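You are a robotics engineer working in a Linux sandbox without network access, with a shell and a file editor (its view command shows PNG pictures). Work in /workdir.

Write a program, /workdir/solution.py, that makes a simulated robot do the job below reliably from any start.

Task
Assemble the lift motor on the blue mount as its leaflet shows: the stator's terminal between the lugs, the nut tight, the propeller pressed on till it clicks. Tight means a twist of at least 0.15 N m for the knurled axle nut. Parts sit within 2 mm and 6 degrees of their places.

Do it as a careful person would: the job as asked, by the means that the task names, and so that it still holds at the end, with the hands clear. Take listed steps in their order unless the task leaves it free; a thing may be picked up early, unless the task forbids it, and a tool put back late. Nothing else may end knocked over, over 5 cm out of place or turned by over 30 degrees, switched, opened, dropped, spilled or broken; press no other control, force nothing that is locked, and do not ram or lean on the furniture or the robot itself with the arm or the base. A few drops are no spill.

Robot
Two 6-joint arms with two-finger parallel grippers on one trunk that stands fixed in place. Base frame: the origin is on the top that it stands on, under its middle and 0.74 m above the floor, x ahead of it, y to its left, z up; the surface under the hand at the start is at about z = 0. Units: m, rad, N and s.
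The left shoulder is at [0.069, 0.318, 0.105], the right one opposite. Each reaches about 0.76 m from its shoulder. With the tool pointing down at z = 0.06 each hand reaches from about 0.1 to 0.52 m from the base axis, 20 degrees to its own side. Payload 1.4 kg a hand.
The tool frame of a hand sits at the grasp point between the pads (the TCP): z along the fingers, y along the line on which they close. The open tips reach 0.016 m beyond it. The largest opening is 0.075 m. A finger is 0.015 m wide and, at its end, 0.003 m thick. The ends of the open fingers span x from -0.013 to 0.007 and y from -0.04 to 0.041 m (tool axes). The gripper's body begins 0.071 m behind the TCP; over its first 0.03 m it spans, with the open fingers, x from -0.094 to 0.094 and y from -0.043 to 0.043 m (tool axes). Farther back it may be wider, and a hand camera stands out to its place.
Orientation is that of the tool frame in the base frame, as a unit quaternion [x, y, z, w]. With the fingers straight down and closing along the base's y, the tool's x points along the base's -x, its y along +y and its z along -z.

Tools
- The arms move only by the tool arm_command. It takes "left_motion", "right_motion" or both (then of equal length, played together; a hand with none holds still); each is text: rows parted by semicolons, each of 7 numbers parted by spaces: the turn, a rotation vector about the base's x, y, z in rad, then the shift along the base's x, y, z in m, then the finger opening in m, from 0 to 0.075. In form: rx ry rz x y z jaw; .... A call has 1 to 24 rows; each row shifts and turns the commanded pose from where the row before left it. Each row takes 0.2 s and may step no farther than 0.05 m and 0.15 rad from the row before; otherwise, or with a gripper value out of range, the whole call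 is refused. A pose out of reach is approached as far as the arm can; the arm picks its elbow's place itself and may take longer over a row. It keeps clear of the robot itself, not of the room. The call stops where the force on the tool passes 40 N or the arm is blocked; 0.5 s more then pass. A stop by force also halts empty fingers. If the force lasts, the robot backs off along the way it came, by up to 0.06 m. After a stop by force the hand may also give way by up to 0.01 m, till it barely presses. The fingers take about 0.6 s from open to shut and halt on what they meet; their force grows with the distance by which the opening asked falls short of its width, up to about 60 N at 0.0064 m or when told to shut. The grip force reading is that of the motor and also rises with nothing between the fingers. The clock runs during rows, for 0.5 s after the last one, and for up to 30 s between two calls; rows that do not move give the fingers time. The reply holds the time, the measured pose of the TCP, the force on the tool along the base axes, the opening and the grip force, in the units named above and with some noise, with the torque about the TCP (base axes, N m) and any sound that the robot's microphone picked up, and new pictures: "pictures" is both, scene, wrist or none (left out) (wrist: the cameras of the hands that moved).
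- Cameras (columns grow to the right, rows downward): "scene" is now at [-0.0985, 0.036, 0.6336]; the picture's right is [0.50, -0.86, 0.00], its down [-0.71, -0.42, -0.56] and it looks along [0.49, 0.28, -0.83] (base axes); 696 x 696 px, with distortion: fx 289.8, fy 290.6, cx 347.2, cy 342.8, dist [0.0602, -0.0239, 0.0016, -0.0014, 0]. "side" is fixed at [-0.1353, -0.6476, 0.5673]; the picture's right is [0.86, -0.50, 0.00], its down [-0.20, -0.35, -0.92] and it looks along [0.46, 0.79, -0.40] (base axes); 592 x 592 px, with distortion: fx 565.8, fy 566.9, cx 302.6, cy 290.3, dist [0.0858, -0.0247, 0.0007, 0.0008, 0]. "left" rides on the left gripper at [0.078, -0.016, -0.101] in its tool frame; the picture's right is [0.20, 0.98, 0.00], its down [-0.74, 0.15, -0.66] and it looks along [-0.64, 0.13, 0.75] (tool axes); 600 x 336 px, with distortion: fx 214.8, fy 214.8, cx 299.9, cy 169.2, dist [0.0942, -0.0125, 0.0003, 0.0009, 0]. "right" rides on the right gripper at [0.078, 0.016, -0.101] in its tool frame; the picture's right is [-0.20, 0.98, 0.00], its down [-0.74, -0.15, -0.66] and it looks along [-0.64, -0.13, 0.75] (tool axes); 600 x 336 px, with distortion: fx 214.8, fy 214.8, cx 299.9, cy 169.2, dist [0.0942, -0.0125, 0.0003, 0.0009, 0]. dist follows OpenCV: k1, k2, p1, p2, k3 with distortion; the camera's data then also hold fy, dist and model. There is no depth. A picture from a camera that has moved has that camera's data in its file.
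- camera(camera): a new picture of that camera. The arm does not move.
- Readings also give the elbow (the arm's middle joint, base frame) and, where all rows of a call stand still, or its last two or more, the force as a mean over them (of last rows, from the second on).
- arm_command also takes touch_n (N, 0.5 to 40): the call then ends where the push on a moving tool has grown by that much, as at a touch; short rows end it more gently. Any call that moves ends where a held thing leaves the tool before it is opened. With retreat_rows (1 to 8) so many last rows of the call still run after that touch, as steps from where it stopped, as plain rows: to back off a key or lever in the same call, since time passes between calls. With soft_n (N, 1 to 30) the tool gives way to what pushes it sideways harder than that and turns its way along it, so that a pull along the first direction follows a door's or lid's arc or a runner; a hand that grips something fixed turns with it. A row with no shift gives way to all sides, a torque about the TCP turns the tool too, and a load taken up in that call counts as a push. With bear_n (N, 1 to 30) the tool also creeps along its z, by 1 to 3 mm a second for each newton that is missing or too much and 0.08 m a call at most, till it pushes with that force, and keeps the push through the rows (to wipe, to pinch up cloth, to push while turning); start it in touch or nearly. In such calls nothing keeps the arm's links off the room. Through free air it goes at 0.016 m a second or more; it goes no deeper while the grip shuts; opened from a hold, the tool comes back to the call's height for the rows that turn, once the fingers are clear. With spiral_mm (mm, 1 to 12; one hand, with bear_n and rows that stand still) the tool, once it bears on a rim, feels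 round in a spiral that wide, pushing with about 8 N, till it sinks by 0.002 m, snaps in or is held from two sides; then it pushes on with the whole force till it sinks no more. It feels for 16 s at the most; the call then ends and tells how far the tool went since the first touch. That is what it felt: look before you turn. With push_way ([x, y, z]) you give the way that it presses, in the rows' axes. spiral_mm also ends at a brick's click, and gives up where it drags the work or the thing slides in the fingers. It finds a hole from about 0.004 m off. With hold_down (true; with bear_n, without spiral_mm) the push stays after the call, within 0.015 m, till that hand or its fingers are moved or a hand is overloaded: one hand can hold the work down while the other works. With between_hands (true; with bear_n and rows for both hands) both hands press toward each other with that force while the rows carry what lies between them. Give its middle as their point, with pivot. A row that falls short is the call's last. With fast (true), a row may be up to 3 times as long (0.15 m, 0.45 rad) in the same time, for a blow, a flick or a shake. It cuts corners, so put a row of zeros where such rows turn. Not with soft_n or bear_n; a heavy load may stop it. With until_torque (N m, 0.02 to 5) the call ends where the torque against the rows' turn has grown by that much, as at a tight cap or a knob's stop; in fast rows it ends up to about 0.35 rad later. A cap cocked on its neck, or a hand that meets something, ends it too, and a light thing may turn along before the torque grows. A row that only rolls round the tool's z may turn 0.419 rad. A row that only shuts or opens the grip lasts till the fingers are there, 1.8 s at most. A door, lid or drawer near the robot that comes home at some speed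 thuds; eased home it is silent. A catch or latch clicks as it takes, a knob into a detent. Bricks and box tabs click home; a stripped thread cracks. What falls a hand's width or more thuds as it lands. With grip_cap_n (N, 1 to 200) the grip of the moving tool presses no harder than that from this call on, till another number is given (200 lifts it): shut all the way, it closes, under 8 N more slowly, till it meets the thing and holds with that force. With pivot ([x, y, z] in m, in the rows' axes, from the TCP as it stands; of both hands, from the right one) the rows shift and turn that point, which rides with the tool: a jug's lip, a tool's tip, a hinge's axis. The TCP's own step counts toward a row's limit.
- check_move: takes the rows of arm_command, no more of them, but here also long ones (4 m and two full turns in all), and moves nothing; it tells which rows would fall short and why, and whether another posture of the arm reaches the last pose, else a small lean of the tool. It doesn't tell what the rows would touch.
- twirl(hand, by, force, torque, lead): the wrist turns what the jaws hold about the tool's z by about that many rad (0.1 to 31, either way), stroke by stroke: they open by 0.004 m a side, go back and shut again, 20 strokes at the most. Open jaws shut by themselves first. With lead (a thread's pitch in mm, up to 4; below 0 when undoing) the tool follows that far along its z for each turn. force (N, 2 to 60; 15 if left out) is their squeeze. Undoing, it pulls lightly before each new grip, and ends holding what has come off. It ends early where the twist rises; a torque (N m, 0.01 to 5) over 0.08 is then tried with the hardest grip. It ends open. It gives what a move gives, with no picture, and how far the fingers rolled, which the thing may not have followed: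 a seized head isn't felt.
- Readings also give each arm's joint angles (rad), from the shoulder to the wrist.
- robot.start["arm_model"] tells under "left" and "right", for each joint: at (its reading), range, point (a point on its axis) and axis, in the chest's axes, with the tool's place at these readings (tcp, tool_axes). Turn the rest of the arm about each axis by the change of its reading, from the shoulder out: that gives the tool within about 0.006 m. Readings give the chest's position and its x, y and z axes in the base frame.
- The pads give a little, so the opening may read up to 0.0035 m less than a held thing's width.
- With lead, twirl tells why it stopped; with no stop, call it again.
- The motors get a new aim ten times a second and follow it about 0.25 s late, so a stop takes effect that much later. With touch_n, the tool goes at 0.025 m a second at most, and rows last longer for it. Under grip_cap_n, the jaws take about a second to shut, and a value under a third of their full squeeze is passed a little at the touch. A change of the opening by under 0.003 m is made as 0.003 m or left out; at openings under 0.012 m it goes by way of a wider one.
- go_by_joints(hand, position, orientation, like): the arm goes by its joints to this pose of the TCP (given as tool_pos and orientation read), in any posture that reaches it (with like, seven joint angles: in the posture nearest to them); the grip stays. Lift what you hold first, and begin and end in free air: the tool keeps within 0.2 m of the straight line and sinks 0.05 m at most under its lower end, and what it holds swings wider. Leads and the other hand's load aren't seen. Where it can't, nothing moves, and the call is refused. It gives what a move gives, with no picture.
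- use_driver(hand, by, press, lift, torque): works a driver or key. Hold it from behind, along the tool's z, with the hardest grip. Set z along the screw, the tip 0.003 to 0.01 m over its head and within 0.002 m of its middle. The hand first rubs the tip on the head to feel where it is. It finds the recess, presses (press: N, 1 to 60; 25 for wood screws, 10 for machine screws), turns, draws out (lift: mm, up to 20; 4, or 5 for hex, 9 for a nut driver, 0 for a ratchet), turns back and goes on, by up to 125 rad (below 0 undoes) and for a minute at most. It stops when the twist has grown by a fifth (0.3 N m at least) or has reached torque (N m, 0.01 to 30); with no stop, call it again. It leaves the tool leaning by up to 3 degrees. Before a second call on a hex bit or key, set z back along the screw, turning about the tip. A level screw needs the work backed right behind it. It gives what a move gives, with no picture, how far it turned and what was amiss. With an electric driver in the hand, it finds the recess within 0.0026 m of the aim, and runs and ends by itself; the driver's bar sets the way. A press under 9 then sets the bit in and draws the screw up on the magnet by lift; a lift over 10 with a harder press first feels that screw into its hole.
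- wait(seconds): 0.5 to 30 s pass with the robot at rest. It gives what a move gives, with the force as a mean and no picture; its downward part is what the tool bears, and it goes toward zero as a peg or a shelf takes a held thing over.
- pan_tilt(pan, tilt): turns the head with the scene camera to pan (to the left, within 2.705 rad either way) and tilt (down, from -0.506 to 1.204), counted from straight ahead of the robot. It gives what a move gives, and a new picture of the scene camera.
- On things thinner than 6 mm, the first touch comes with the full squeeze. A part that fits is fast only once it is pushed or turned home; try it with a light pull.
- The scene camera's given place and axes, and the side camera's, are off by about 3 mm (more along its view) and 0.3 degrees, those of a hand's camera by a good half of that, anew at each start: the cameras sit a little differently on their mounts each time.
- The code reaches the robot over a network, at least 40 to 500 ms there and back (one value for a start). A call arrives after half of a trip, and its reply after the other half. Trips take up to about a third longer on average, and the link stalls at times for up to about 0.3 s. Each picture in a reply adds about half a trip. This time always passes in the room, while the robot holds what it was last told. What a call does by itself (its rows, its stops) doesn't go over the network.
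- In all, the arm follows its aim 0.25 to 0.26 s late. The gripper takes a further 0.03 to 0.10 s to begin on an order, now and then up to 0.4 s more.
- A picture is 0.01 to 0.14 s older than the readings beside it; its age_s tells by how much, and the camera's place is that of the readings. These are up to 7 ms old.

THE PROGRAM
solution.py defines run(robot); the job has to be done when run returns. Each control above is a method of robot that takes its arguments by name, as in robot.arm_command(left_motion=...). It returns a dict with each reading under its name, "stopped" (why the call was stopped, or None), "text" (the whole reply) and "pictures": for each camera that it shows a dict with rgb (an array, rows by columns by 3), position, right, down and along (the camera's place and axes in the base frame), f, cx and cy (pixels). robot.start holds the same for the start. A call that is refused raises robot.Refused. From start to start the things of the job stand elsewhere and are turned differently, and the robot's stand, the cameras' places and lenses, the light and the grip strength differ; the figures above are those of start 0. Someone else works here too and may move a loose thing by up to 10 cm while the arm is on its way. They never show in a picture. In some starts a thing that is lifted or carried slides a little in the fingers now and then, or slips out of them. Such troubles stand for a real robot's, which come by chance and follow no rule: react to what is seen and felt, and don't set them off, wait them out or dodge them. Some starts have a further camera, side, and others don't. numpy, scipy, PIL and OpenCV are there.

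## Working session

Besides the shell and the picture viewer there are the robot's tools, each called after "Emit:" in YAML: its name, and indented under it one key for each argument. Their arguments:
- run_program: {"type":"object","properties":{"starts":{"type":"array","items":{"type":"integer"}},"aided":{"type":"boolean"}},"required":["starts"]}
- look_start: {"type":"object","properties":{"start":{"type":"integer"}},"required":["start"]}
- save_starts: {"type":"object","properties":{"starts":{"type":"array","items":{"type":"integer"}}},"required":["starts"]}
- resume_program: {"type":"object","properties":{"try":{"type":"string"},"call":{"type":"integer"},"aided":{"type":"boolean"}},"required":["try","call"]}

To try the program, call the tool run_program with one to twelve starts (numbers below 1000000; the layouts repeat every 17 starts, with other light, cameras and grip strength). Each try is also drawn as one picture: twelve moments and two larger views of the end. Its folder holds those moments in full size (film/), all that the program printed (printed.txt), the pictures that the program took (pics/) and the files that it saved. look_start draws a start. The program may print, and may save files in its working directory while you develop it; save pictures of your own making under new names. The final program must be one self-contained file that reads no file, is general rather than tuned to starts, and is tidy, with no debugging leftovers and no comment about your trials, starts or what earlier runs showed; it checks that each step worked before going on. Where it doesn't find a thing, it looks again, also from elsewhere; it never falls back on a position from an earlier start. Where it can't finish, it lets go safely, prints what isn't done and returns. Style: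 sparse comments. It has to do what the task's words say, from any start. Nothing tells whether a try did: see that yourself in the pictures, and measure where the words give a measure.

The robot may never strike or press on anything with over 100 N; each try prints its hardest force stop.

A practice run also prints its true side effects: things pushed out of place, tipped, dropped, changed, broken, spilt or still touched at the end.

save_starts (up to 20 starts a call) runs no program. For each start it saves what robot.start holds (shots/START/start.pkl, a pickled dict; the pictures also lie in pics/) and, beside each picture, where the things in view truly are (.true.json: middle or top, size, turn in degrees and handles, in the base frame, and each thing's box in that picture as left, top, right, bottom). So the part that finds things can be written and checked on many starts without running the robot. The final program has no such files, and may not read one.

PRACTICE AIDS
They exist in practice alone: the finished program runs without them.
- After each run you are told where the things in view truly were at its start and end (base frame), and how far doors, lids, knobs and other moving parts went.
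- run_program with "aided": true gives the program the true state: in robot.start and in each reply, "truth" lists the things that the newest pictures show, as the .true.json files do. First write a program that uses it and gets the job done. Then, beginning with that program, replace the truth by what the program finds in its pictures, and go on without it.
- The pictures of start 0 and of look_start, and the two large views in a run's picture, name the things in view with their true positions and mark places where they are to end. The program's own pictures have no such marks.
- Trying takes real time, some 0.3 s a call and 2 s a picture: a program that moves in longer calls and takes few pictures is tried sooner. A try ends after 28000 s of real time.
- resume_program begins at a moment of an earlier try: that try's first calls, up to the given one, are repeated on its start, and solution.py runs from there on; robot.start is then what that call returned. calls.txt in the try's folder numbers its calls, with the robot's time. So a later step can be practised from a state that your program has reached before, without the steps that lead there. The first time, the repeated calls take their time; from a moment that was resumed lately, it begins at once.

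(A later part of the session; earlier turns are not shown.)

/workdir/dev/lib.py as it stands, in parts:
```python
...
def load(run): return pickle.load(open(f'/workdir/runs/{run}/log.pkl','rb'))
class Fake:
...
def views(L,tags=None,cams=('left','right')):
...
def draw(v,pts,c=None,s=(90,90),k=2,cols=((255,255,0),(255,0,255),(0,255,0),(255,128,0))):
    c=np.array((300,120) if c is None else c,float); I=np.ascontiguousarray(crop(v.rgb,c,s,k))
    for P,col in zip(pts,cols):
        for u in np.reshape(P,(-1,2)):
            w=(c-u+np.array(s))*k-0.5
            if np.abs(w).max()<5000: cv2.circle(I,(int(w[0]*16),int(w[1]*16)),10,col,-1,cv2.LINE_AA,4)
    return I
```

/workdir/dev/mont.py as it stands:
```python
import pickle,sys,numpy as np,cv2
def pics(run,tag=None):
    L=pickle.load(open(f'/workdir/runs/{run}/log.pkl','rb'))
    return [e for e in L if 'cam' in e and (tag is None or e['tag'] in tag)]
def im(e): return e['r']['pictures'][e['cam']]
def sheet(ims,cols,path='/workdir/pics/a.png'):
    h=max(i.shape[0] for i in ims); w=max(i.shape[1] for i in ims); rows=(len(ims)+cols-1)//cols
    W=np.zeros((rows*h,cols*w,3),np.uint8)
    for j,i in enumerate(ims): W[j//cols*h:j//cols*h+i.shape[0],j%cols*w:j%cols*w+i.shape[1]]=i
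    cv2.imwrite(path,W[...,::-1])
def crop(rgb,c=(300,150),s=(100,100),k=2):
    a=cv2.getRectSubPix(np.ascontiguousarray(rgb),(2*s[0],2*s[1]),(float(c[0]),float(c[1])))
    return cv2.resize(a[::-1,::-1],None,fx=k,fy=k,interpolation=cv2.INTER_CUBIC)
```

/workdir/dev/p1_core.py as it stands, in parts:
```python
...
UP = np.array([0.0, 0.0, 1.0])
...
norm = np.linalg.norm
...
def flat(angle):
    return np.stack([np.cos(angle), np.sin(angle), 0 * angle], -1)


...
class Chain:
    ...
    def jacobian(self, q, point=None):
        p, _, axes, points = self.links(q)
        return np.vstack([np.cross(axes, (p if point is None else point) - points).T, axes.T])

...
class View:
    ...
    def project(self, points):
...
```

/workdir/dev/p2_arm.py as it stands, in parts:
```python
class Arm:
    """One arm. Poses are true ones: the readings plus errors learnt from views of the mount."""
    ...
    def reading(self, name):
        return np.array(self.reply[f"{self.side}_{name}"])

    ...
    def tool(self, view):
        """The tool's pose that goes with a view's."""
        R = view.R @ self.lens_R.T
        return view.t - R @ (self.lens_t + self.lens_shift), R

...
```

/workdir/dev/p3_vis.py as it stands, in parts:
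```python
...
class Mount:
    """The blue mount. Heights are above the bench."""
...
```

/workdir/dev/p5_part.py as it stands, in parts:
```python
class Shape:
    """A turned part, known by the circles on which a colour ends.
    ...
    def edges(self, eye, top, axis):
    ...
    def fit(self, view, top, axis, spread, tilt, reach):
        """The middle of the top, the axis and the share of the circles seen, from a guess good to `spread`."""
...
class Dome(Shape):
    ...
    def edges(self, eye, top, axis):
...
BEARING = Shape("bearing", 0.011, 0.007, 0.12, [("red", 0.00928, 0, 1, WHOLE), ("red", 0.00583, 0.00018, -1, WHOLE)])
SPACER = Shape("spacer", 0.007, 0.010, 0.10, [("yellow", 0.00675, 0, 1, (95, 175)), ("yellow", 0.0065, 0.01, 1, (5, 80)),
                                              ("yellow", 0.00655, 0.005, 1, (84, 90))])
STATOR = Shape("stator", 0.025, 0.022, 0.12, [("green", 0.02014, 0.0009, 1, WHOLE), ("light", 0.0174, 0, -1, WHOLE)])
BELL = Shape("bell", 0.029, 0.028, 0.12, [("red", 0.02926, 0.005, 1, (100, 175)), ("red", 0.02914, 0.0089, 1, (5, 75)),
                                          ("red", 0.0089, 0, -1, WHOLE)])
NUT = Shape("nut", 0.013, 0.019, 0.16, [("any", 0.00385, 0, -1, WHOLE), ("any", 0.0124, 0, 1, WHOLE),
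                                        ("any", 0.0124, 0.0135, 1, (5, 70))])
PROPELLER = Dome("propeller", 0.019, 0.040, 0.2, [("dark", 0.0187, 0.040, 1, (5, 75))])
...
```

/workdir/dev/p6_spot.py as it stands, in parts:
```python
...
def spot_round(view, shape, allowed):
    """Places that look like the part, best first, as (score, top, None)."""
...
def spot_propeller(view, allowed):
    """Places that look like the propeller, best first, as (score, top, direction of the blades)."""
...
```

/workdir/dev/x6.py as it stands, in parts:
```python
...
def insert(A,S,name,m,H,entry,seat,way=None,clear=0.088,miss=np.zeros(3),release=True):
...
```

View /workdir/pics/a.png

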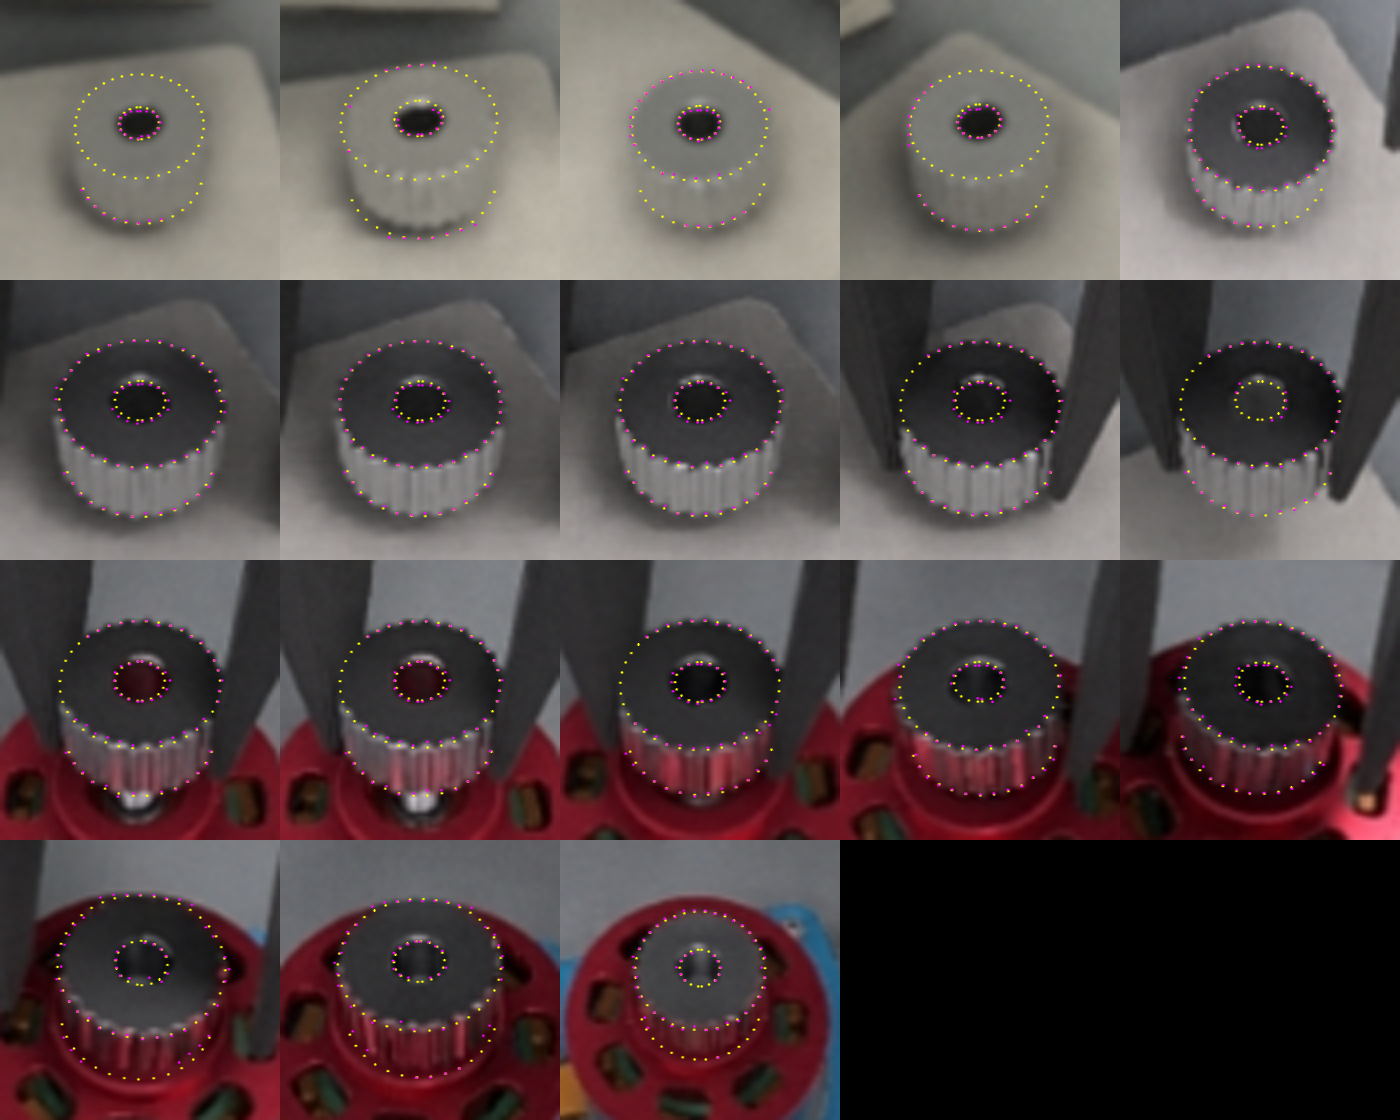

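```bash
cd /workdir; grep -v "^  inhand\|^left_\|^right_" runs/009_start0/printed.txt | tail -32; cat > /tmp/k.py <<'E'
import sys; sys.path.insert(0,'/workdir/dev')
from lib import *
L=load('009_start0'); s=pickle.load(open('/workdir/dev/start8_0.pkl','rb')); A=Arm(Fake(s),'left')
P=None
for e in L[1:]:
    if e['call']!='arm_command': continue
    A.reply=e['r']
    if e['tag'] in('press','propeller_enter'):
        rows=np.array([[float(x) for x in r.split()] for r in e['kw']['left_motion'].split(';')])
        J=A.chain.jacobian(A.q); W=np.r_[A.reading('ft_force'),A.reading('moment')]
        print(e['tag'],rows[:,:6].sum(0)*1000,'q',A.q,'tau',J.T@W, 'W',W)
print(A.chain.jacobian(A.q))
print(L[-3]['r']['text'])
E
python /tmp/k.py
```

```text
cal [ -3.2 -24.9  18.8  22.6  -3.9   5.7  -0.1   0.7   4.4   8.1  -3.2  -0.1] [ 3.2  1.4 -1. ]
hover [301.  541.2  43.8] [  -0.2    1.9 1000. ] 0.7666666666666667 ([0.303, 0.545, 0.02], [0.0, 0.04], 0, -76.0)
 at [300.6 541.   45.1] 0.61 [1.7 1.7 3.1]
 at [301.  540.9  45.7] 0.59 [-0.4 -0.5 -0.3]
grip 0.0369 59.6 [0.6 0.6 0.2]
([0.304, 0.546, 0.021], [0.0, 0.041], 0, -76.0)
([0.306, 0.548, 0.047], [0.026, 0.069], 1, -76.0)
 over True 71 [ 2.5 -1.1 -0.9] axis [5.7 7.3] yaw -0.8 model [-0.   1.2 -0.1] ([0.314, 0.352, 0.104], [0.083, 0.125], 0, -90.0)
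 over True 72 [ 1.   1.4 -0.9] axis [-3.3 23.7] yaw 0.5 model [-0.1  1.3 -0.3] ([0.315, 0.349, 0.104], [0.082, 0.126], 1, -90.0)
 over True 70 [ 0.1 -1.  -0.8] axis [-5.1  9.2] yaw -0.2 model [-0.2  0.6  0. ] ([0.316, 0.351, 0.104], [0.082, 0.126], 1, -90.0)
 over True 70 [ 0.6  0.8 -0.9] axis [-3. 21.] yaw -0.2 model [ 0.4  1.4 -0.2] ([0.316, 0.35, 0.104], [0.082, 0.126], 1, -90.0)
 over True 70 [ 0.5  0.1 -0.8] axis [-4.8 19.3] yaw 0.5 model [-0.   0.5 -0.1] ([0.316, 0.35, 0.104], [0.082, 0.126], 1, -90.0)
  enter [-0.5  0.5  2.1] [-1.2 -1.  -0.7] [-2.  -0.5  0.  -2.   0.   0. ]
  enter [-1.7 -0.6 -1.5] [-2.5  0.8 -1.3] [ 1. -1.  0.  2.  0.  0.]
  enter [-1.8  0.1 -5.5] [-1.9 -0.2 -0.2] [-2.  -2.5  2.  -2.   0.   0. ]
 in True 73 [-1.4 -0.5 -5.5] [39.4 31.4] ([0.316, 0.35, 0.093], [0.068, 0.117], 2, -90.0)
0.062 [-0.2 -0.  62.9] [-5.2  0.9] [2.9 1.9 1.2]
([0.316, 0.351, 0.082], [0.059, 0.104], 1, -89.0)
0.055 [-1.2 -0.2 60.5] [-4.2  1.8] [3.1 0.2 9.9]
([0.315, 0.35, 0.08], [0.057, 0.103], 1, -89.0)
0.05 [-1.2 -0.2 60.1] [-10.   -0.3] [ 2.5  1.8 12.8]
([0.315, 0.35, 0.08], [0.056, 0.103], 2, -89.0)
0.045 [-1.1  0.5 59. ] [-12.7  -0.6] [ 1.4  0.2 16.8]
([0.315, 0.35, 0.08], [0.055, 0.104], 2, -90.0)
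   ! 46 arm_command ['heard: snap']
0.04 [-0.9 -0.5 58.6] [-24.   -0.9] [-0.1  0.6 18.8]
([0.315, 0.35, 0.079], [0.053, 0.104], 2, -90.0)
0.035 [-0.9 -0.6 58. ] [-30.9  -2.3] [-0.6  0.8 20.4]
([0.315, 0.35, 0.079], [0.052, 0.105], 3, -89.0)
0.03 [-0.8 -0.1 57.7] [-31.9  -2.5] [ 0.2  0.7 24.9]
([0.315, 0.35, 0.079], [0.052, 0.106], 3, -89.0)
([0.317, 0.35, 0.079], [0.059, 0.099], 0, -89.0)
propeller_enter [-14.51   37.28    0.622  -1.481  -1.191  -7.966] q [-0.239  0.063  1.843  1.162  1.58   0.25 ] tau [ 0.164  0.211  0.569  0.36  -0.087  0.042] W [-1.2  -1.   -0.7   0.01  0.04  0.03]
propeller_enter [-10.698  34.16   -3.756  -4.419  -2.539  -3.278] q [-0.236  0.079  1.843  1.166  1.58   0.25 ] tau [-0.336  0.264  0.828  0.439  0.212 -0.081] W [-2.5   0.8  -1.3  -0.01 -0.07  0.  ]
propeller_enter [ 0.642 -9.545  9.071  5.429  3.392 -4.989] q [-0.239  0.094  1.845  1.162  1.58   0.25 ] tau [-0.039  0.05   0.543  0.432  0.039 -0.041] W [-1.9  -0.2  -0.2   0.   -0.02 -0.01]
press [ 45.936 -59.504   4.652  -4.13   -1.911  -6.275] q [-0.227  0.052  1.925  1.072  1.6    0.265] tau [-0.296 -0.316 -1.157 -0.723  0.129 -0.049] W [ 2.9   1.9   1.2  -0.07  0.03 -0.04]
press [ -6.16   37.734 -23.917  -2.136   0.591 -15.772] q [-0.227  0.051  1.936  1.063  1.599  0.26 ] tau [ 0.081 -2.362 -3.037 -0.444 -0.183  0.085] W [ 3.1   0.2   9.9  -0.06  0.09  0.03]
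press [-1.015 -1.558 23.925  0.162 -1.005 -5.03 ] q [-0.227  0.045  1.943  1.056  1.6    0.264] tau [-0.28  -3.002 -3.6   -0.296  0.064 -0.069] W [ 2.5   1.8  12.8  -0.08  0.14 -0.05]
press [  1.056   1.648 -23.922  -0.813   0.867  -4.944] q [-0.229  0.044  1.948  1.049  1.599  0.255] tau [-0.007 -3.985 -4.161  0.07  -0.1    0.044] W [ 1.4   0.2  16.8   0.    0.11  0.03]
press [-1.099 -1.568 23.922  0.161 -1.004 -5.029] q [-0.227  0.033  1.96   1.037  1.597  0.258] tau [-0.099 -4.423 -4.269  0.395 -0.08  -0.08 ] W [-0.1   0.6  18.8  -0.07  0.1  -0.06]
press [-0.028  0.045  3.376 -0.498  0.784 -4.986] q [-0.227  0.026  1.969  1.028  1.597  0.262] tau [-0.206 -4.717 -4.471  0.568 -0.013 -0.071] W [-0.6   0.8  20.4  -0.06  0.18 -0.03]
press [  0.632   0.85  -10.695  -0.627   0.659  -4.964] q [-0.229  0.026  1.97   1.026  1.597  0.262] tau [-0.169 -5.751 -5.674  0.514 -0.059 -0.025] W [ 0.2   0.7  24.9  -0.05  0.26  0.  ]
press [ -1.608 -46.329   1.205   2.455  -0.87   32.677] q [-0.227  0.023  1.965  1.031  1.597  0.262] tau [-0.21  -1.136 -0.962  0.23   0.078 -0.016] W [-0.7   0.6   4.9  -0.02  0.03  0.02]
press [0. 0. 0. 0. 0. 0.] q [-0.229  0.021  1.965  1.031  1.595  0.262] tau [-0.107 -0.009 -0.162 -0.162  0.046  0.026] W [ 0.5   0.4  -0.1   0.   -0.02  0.03]
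press [ 14.227 -35.203   2.334   3.939   2.371  63.87 ] q [-0.229 -0.005  1.787  1.213  1.597  0.262] tau [ 0.092  0.166  0.211 -0.04  -0.078 -0.003] W [-0.1  -0.3  -1.   -0.02 -0.08 -0.02]
[[ 0.053  0.026 -0.231 -0.238 -0.037  0.021]
 [-0.259  0.006 -0.054 -0.055  0.162 -0.039]
 [ 0.    -0.244 -0.245  0.007 -0.007  0.001]
 [ 0.    -0.227 -0.227 -0.227  0.963 -0.136]
 [ 0.     0.974  0.974  0.974  0.225 -0.059]
 [-1.     0.    -0.    -0.     0.146  0.989]]
clock: 454.9
left_tool_pos: [0.3162, 0.3521, 0.0809]
left_orientation: [-0.243, 0.968, 0.011, 0.061]
left_ft_force: [0.5, 0.4, -0.1]
left_mean force: [-0.04, 0.21, 0.36]
left_moment: [0.0, -0.02, 0.03]
left_finger_gap: 0.0598
left_grip_force: 0.0
left_joint angles: [-0.229, 0.021, 0.0, 1.965, 1.031, 1.595, 0.262]
left_elbow: [0.085, 0.3059, 0.369]
right_tool_pos: [0.3977, -0.2947, 0.1248]
right_orientation: [0.003, 1.0, 0.004, -0.007]
right_ft_force: [-0.7, 0.0, 0.4]
right_mean force: [-0.31, 0.22, 0.09]
right_moment: [-0.01, 0.01, 0.0]
right_finger_gap: 0.075
right_grip_force: 0.0
right_joint angles: [0.01, 0.445, 0.0, 1.283, 1.428, 1.56, 0.014]
right_elbow: [0.1939, -0.2988, 0.3431]
left joints allow a turn about the tool's z of: [2.443, -1.745]
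chest position: [-0.0001, -0.0001, 0.1051]
chest axes: [[1.0, 0.0, 0.0], [0.0, 1.0, 0.0], [0.0, 0.0, 1.0]]
head pan, tilt: [0.529, 0.974]
```

```bash
cd /workdir; cat > /tmp/n.py <<'E'
import sys; sys.path.insert(0,'/workdir/dev')
from lib import *
ims=[]
mm=lambda v:(np.asarray(v)*1000).round(1)
S2=Shape("spacer", 0.007, 0.010, 0.12, [("any", 0.0069, 0, 1, (95, 175)), ("any", 0.0069, 0.01, 1, (5, 80)),("any", 0.0069, 0.003, 1, (84, 90)),("any", 0.0069, 0.007, 1, (84, 90)),("any",0.0043,0,1,(5,175))])
for run in ('007_start8','008_start0'):
    L=load(run)
    if run[2]=='8':
        for e in L: e['cal']=(np.array([0.9,-24.3,29.2,5.2,-5.9,10.5,1.1,1.3,4.4,6.6,-2.,4.7])/1000,np.array([3.2,1.4,-0.9])/1000)
    arms,V=views(L); m=Mount([0.3146,0.3467],0)
    for v in V:
        if 'spacer' in v.tag and 'free' not in v.tag:
            p,R=v.A.tool(v); g=p+R@np.array([0,0,0.025 if 'hover' in v.tag else 0.005])
            top,ax,sh=SPACER.fit(v,g,UP,[0.01,0.01,0.01],0.02,20)
            t2,a2,s2=S2.fit(v,top,UP,[0.01,0.01,0.01],0.02,2)
            print(v.i,v.tag,'tool',mm(R.T@(top-p)),round(sh,2),mm(R.T@(t2-p)),round(s2,2),mm(t2))
            P=np.concatenate([v.project(t2+e[1]) for e in S2.edges(v.t,t2,a2)])
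            ims.append(draw(v,[P,v.debug[0][:,3:5]],v.project(top-ax*0.005),(22,22),6))
sheet(ims,5); print(len(ims))
E
python /tmp/n.py
```

```text
50 spacer_hover tool [ 4.7  2.5 37.3] 1.0 [ 0.1  1.8 47.1] 0.62 [ 322.9 -158.    18.4]
52 spacer_at tool [-5.8  0.6 13.1] 0.89 [-10.1   0.   19.3] 0.52 [ 320.7 -156.8   22.1]
54 spacer_at tool [-4.9 -0.7 10. ] 1.0 [-9.6 -1.7 16.8] 0.63 [ 320.4 -156.8   22. ]
56 spacer_at tool [-4.6 -1.8 10.3] 0.96 [-9.5 -2.8 17.7] 0.56 [ 321.4 -156.1   22.1]
58 spacer_at tool [-3.8 -2.7 11.2] 1.0 [-7.6 -3.5 16.7] 0.62 [ 321.1 -156.4   22.2]
60 spacer_grip tool [-3.4 -1.7 11. ] 0.85 [-5.3 -2.7 13.8] 0.58 [ 318.4 -157.    24.4]
62 spacer_lift tool [-3.  -2.4 10.5] 0.56 [-3.6 -3.8 11.9] 0.39 [ 320.  -158.1   55.6]
66 spacer_over tool [0.4 0.2 6.4] 0.77 [0.4 0.5 7.2] 0.4 [368.   48.7  86.9]
68 spacer_over tool [-1.8 -2.3  9.2] 0.61 [-1.3 -1.8  8.4] 0.5 [371.5  49.5  82.2]
70 spacer_over tool [-0.1 -0.2  7.1] 0.62 [-2.6 -0.5 10.8] 0.39 [371.7  52.1  80.5]
72 spacer_over tool [-2.2 -1.8  9.7] 0.56 [-2.9 -2.2 10.5] 0.46 [372.6  51.3  80.9]
74 spacer_over tool [-1.  -0.1  8.1] 0.85 [-0.9  0.4  8.9] 0.54 [370.9  52.4  82.3]
76 spacer_over tool [-1.5 -0.4  8.6] 0.85 [-2.  -0.1 10.3] 0.39 [371.3  53.6  81.3]
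82 spacer_enter tool [-1.4 -0.2  8.7] 0.77 [-0.2  1.3  7.8] 0.45 [368.9  52.3  81.3]
37 spacer_hover tool [-1.2 -0.5 27.2] 0.79 [-3.6  0.  31. ] 0.62 [217.8 124.5  24.3]
39 spacer_at tool [ 0.6 -1.5  4.1] 0.75 [-1.2 -0.8  6.5] 0.63 [216.9 124.7  26.2]
41 spacer_grip tool [-0.8  0.8  7.1] 0.83 [-0.2  2.7  8. ] 0.41 [218.  127.3  24.5]
43 spacer_lift tool [-1.9  1.8  8.9] 0.71 [-2.1  1.1  8.3] 0.73 [220.2 123.2  50.9]
47 spacer_over tool [-1.3  0.8  7.8] 1.0 [-1.1  1.1  7. ] 0.5 [315.4 346.1  80.2]
49 spacer_over tool [-1.3  0.9  7.8] 1.0 [-1.   1.2  6.8] 0.58 [315.9 347.8  80.6]
52 spacer_enter tool [-1.4  1.   8.3] 1.0 [-1.3  0.9  7.5] 0.42 [315.4 348.1  72.8]
54 spacer_down tool [3.4 0.5 9.9] 0.47 [ 4.2  0.9 11.4] 0.16 [310.3 347.4  49.4]
22
```

View /workdir/pics/a.png

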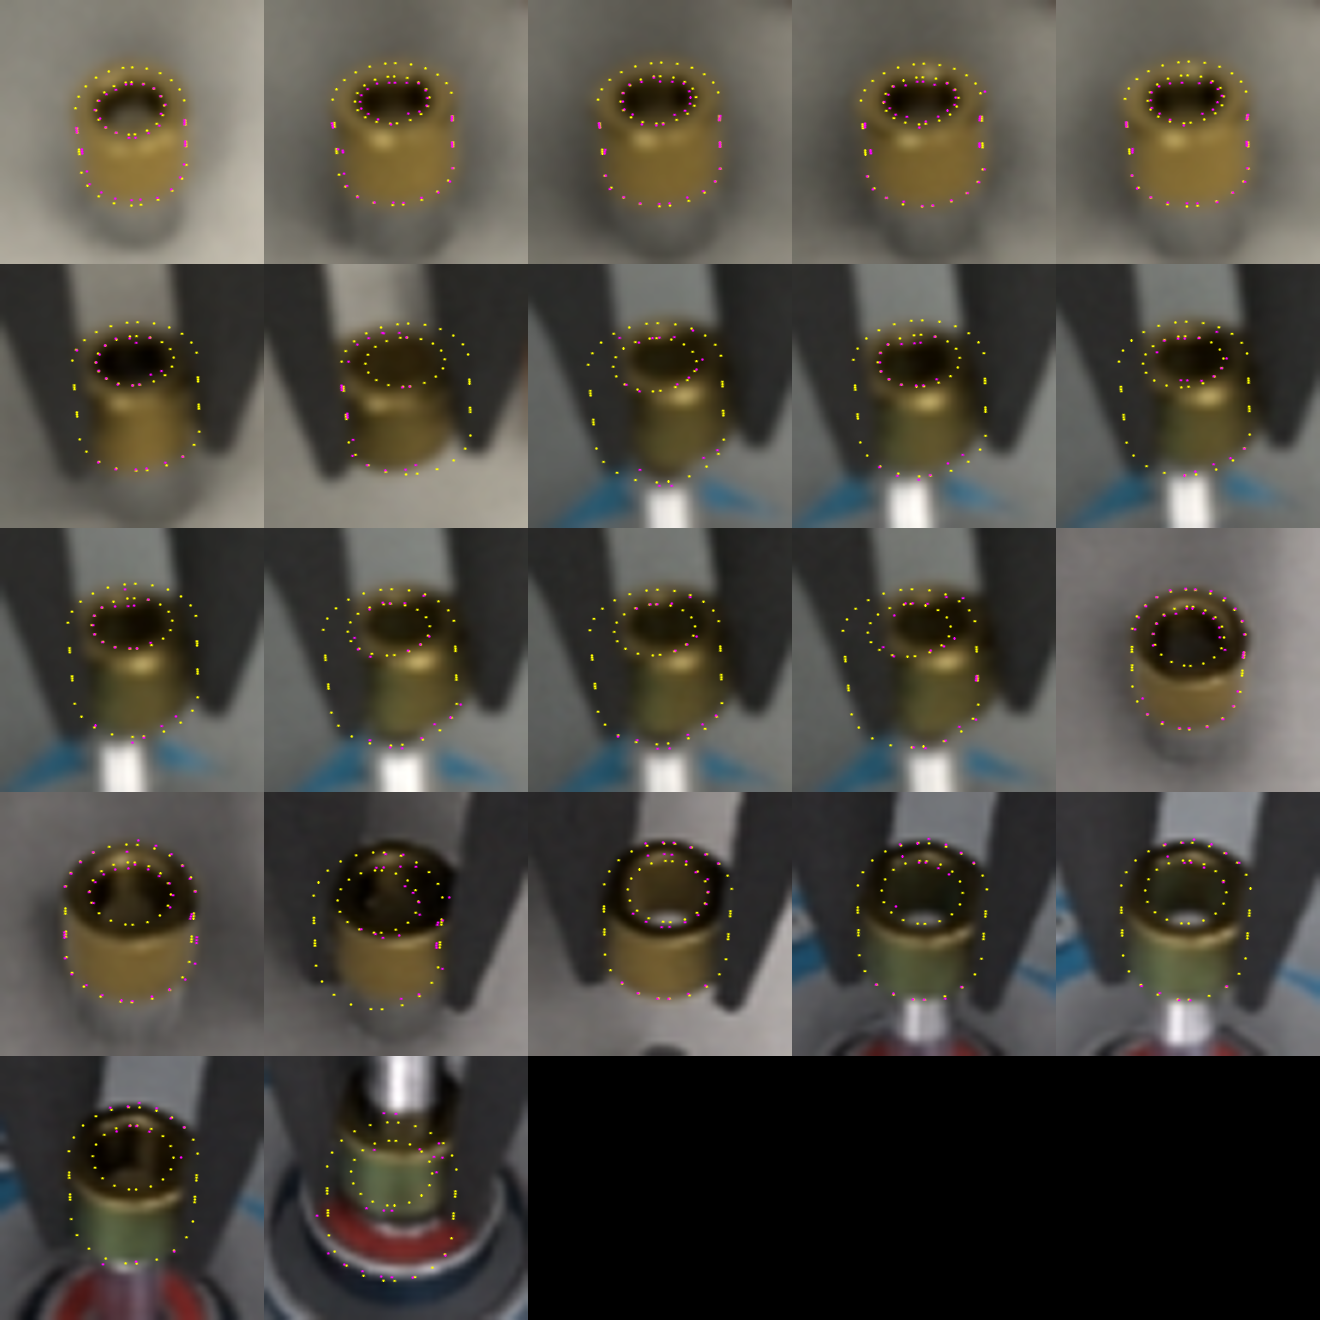

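```bash
cd /workdir; cat > /tmp/h.py <<'E'
import sys; sys.path.insert(0,'/workdir/dev')
from lib import *
s0=pickle.load(open('/workdir/dev/start8_0.pkl','rb'))
ims=[]
for run in ('006_start8','008_start0','009_start0'):
    L=load(run)
    if run[2]!='6':
        for e in L: e['cal']=(np.array([0.6,-23.9,17.,14.1,-6.3,10.2,2.1,1.1,4.9,5.6,-2.2,2.4])/1000,np.array([3.2,1.4,-0.9])/1000)
    if run[2]=='9': L[0]['r']=s0
    arms,V=views(L)
    for v in V:
        if run[2]!='6' and not v.tag.endswith(('hover','free')) and 'prop' not in v.tag: continue
        if v.tag=='mount': continue
        p=v.A.tool(v)[0]; allowed=norm(BENCH-p[:2],axis=-1)<0.15; o=''
        for n,S in (('ball',BEARING),('spacer',SPACER),('stator',STATOR),('rotor bell',BELL),('nut',NUT),('spinner',PROPELLER)):
            C=[np.array(t['centre'][:2]) for t in v.e['r'].get('truth',[]) if n in t['name']]
            R=spot_propeller(v,allowed) if S is PROPELLER else spot_round(v,S,allowed)
            o+=' | '+S.name[:4]+' '+' '.join(('*' if C and min(norm(c-top[:2]) for c in C)<0.025 else '')+'%d'%(sc*100) for sc,top,_ in R[:3])
        print(v.i,v.tag[:10],'%.2f'%p[2],o)
        if 'prop' in v.tag and len(ims)<12:
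            t=[t for t in v.e['r']['truth'] if 'spinner' in t['name']][0]; a=np.radians(t['yaw']+90)
            g=np.stack(np.meshgrid(np.arange(-.16,.16,.0007),np.arange(-.06,.06,.0007)),-1)
            P=np.array(t['centre'])-UP*0.008+g[...,:1]*flat(a)+g[...,1:]*flat(a-np.pi/2)
            I=cv2.remap(v.rgb,v.project(P).astype(np.float32),None,cv2.INTER_LINEAR); I[len(I)//2,::4]=(255,255,0); ims.append(I)
sheet(ims,3)
E
python /tmp/h.py
```

```text
14 far 0.13  | bear 60 | spac  | stat  | bell 75 | nut  | prop 82 50 44
16 far 0.13  | bear 60 58 | spac  | stat  | bell 90 | nut  | prop *88 50 44
18 far 0.13  | bear 66 59 | spac  | stat  | bell *80 | nut  | prop *82 46 40
20 far 0.13  | bear  | spac 44 42 | stat  | bell  | nut  | prop *86 49
22 far 0.13  | bear 78 61 59 | spac 43 41 | stat  | bell 91 | nut  | prop 60 44
24 far 0.13  | bear *69 51 | spac 65 | stat 63 | bell  | nut  | prop 48 40 40
28 propeller 0.09  | bear  | spac  | stat  | bell  | nut 44 | prop *76 73 45
30 propeller 0.07  | bear  | spac 41 41 | stat  | bell  | nut 44 | prop *77 46 45
32 propeller 0.08  | bear  | spac  | stat  | bell  | nut 44 | prop *73 70
34 propeller 0.08  | bear  | spac  | stat  | bell  | nut  | prop *88 53 51
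50 far 0.13  | bear 47 40 | spac 63 *56 40 | stat 41 | bell 52 | nut  | prop 45
52 far 0.13  | bear *85 59 57 | spac *85 | stat  | bell *92 | nut  | prop 56 48
54 far 0.13  | bear *85 *84 61 | spac *84 75 | stat  | bell *91 | nut 42 | prop 56 45
56 far 0.13  | bear 59 58 | spac  | stat  | bell *93 | nut  | prop 43 41 40
58 far 0.13  | bear *81 *78 57 | spac *87 78 41 | stat *77 | bell  | nut 44 | prop 43 41
62 ball 0.08  | bear *80 *78 63 | spac *84 73 46 | stat *72 | bell *86 | nut 43 | prop 49 48 48
64 ball 0.06  | bear *79 *76 61 | spac *84 73 47 | stat *63 | bell *86 | nut 46 | prop 52 48 46
66 ball 0.07  | bear *78 *68 55 | spac *81 74 | stat *69 | bell  | nut  | prop 44 43 40
68 ball 0.07  | bear *77 *76 65 | spac *86 76 44 | stat *85 | bell  | nut  | prop 50 47 42
72 spacer 0.08  | bear *79 *77 64 | spac *86 73 61 | stat *83 | bell 41 40 | nut  | prop 48 47 44
74 spacer 0.06  | bear *77 *60 60 | spac *86 71 65 | stat *81 | bell 43 | nut  | prop 54 51 48
76 spacer 0.07  | bear *82 *77 59 | spac *85 76 41 | stat *78 | bell  | nut 42 | prop 44 43 42
78 spacer 0.07  | bear *73 *73 62 | spac *88 77 57 | stat *83 47 | bell 47 40 | nut 42 | prop 49 49 44
82 stator 0.08  | bear *75 51 49 | spac 73 57 53 | stat *71 45 45 | bell  | nut *53 | prop 42 41
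84 stator 0.06  | bear *75 51 45 | spac 74 61 54 | stat *72 49 43 | bell  | nut *55 | prop 44 43 42
86 stator 0.07  | bear *75 52 | spac *84 73 45 | stat *70 | bell  | nut *65 | prop 42 41
88 stator 0.07  | bear 61 51 43 | spac 75 62 58 | stat *69 47 | bell 54 | nut *57 | prop 47 46 45
92 nut 0.08  | bear 43 42 41 | spac 59 59 56 | stat  | bell  | nut *66 | prop 52 49
94 nut 0.05  | bear 43 43 40 | spac 60 60 56 | stat  | bell  | nut *65 | prop 56 47
96 nut 0.07  | bear *71 | spac 42 42 41 | stat *55 | bell  | nut *69 | prop 52
98 nut 0.07  | bear 43 40 | spac 58 58 52 | stat 48 48 | bell  | nut *72 | prop 54 54 54
102 bell 0.08  | bear *76 62 59 | spac 40 | stat  | bell *91 | nut  | prop 69 42
104 bell 0.06  | bear *77 62 59 | spac 40 40 | stat  | bell *91 | nut  | prop 69 42
106 bell 0.07  | bear 61 59 | spac  | stat  | bell *91 | nut  | prop 50 42 40
108 bell 0.07  | bear *82 62 60 | spac 40 40 | stat  | bell *90 | nut  | prop 55 43 43
113 finger 0.15  | bear *76 59 56 | spac  | stat  | bell *91 | nut  | prop 53 40
12 ball_hover 0.05  | bear *78 40 40 | spac 55 54 44 | stat *82 | bell  | nut  | prop 47 47
33 ball_free 0.11  | bear *78 | spac 47 43 40 | stat  | bell  | nut  | prop 
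37 spacer_hov 0.05  | bear *75 67 54 | spac *85 58 58 | stat  | bell 60 | nut  | prop 50
57 spacer_fre 0.11  | bear *72 | spac *57 46 | stat  | bell  | nut  | prop 
61 ball_hover 0.05  | bear *74 | spac 42 | stat  | bell  | nut 52 | prop 41
93 ball_free 0.11  | bear *52 | spac 47 42 40 | stat  | bell  | nut  | prop 
97 stator_hov 0.05  | bear 68 64 62 | spac 66 55 52 | stat *69 46 43 | bell 60 42 | nut *72 48 | prop 51 49 41
123 stator_fre 0.11  | bear 58 58 *50 | spac 58 | stat  | bell *92 | nut  | prop 48 45 45
127 bell_hover 0.05  | bear 63 61 *52 | spac *64 | stat  | bell *88 | nut  | prop 54 53 51
155 bell_free 0.11  | bear 60 59 *54 | spac 48 43 43 | stat  | bell *74 | nut  | prop 40
159 nut_hover 0.05  | bear 71 | spac 56 54 52 | stat 48 | bell 49 | nut  | prop 44 42 42
13 propeller_ 0.06  | bear  | spac 40 | stat  | bell  | nut  | prop *75
15 propeller_ 0.02  | bear  | spac 46 | stat  | bell  | nut  | prop *69 66
17 propeller_ 0.03  | bear  | spac 46 | stat  | bell  | nut  | prop *69 66
19 propeller_ 0.03  | bear  | spac 45 | stat  | bell  | nut  | prop *64 63
21 propeller_ 0.05  | bear  | spac 46 40 | stat  | bell  | nut  | prop *68 67 40
25 propeller_ 0.11  | bear *58 54 | spac 47 40 | stat  | bell *59 | nut  | prop 51 46 46
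27 propeller_ 0.11  | bear *62 | spac 47 40 | stat  | bell *56 | nut  | prop 51 46 46
29 propeller_ 0.11  | bear *61 55 | spac 47 40 | stat  | bell *61 | nut  | prop 50 46 46
31 propeller_ 0.11  | bear *61 | spac 47 40 | stat  | bell *58 | nut  | prop 51 47 46
33 propeller_ 0.11  | bear *62 54 | spac 46 41 | stat  | bell *59 | nut  | prop 50 46 46
37 propeller_ 0.10  | bear *64 49 | spac 48 41 | stat  | bell *46 | nut  | prop 56 46 46
```

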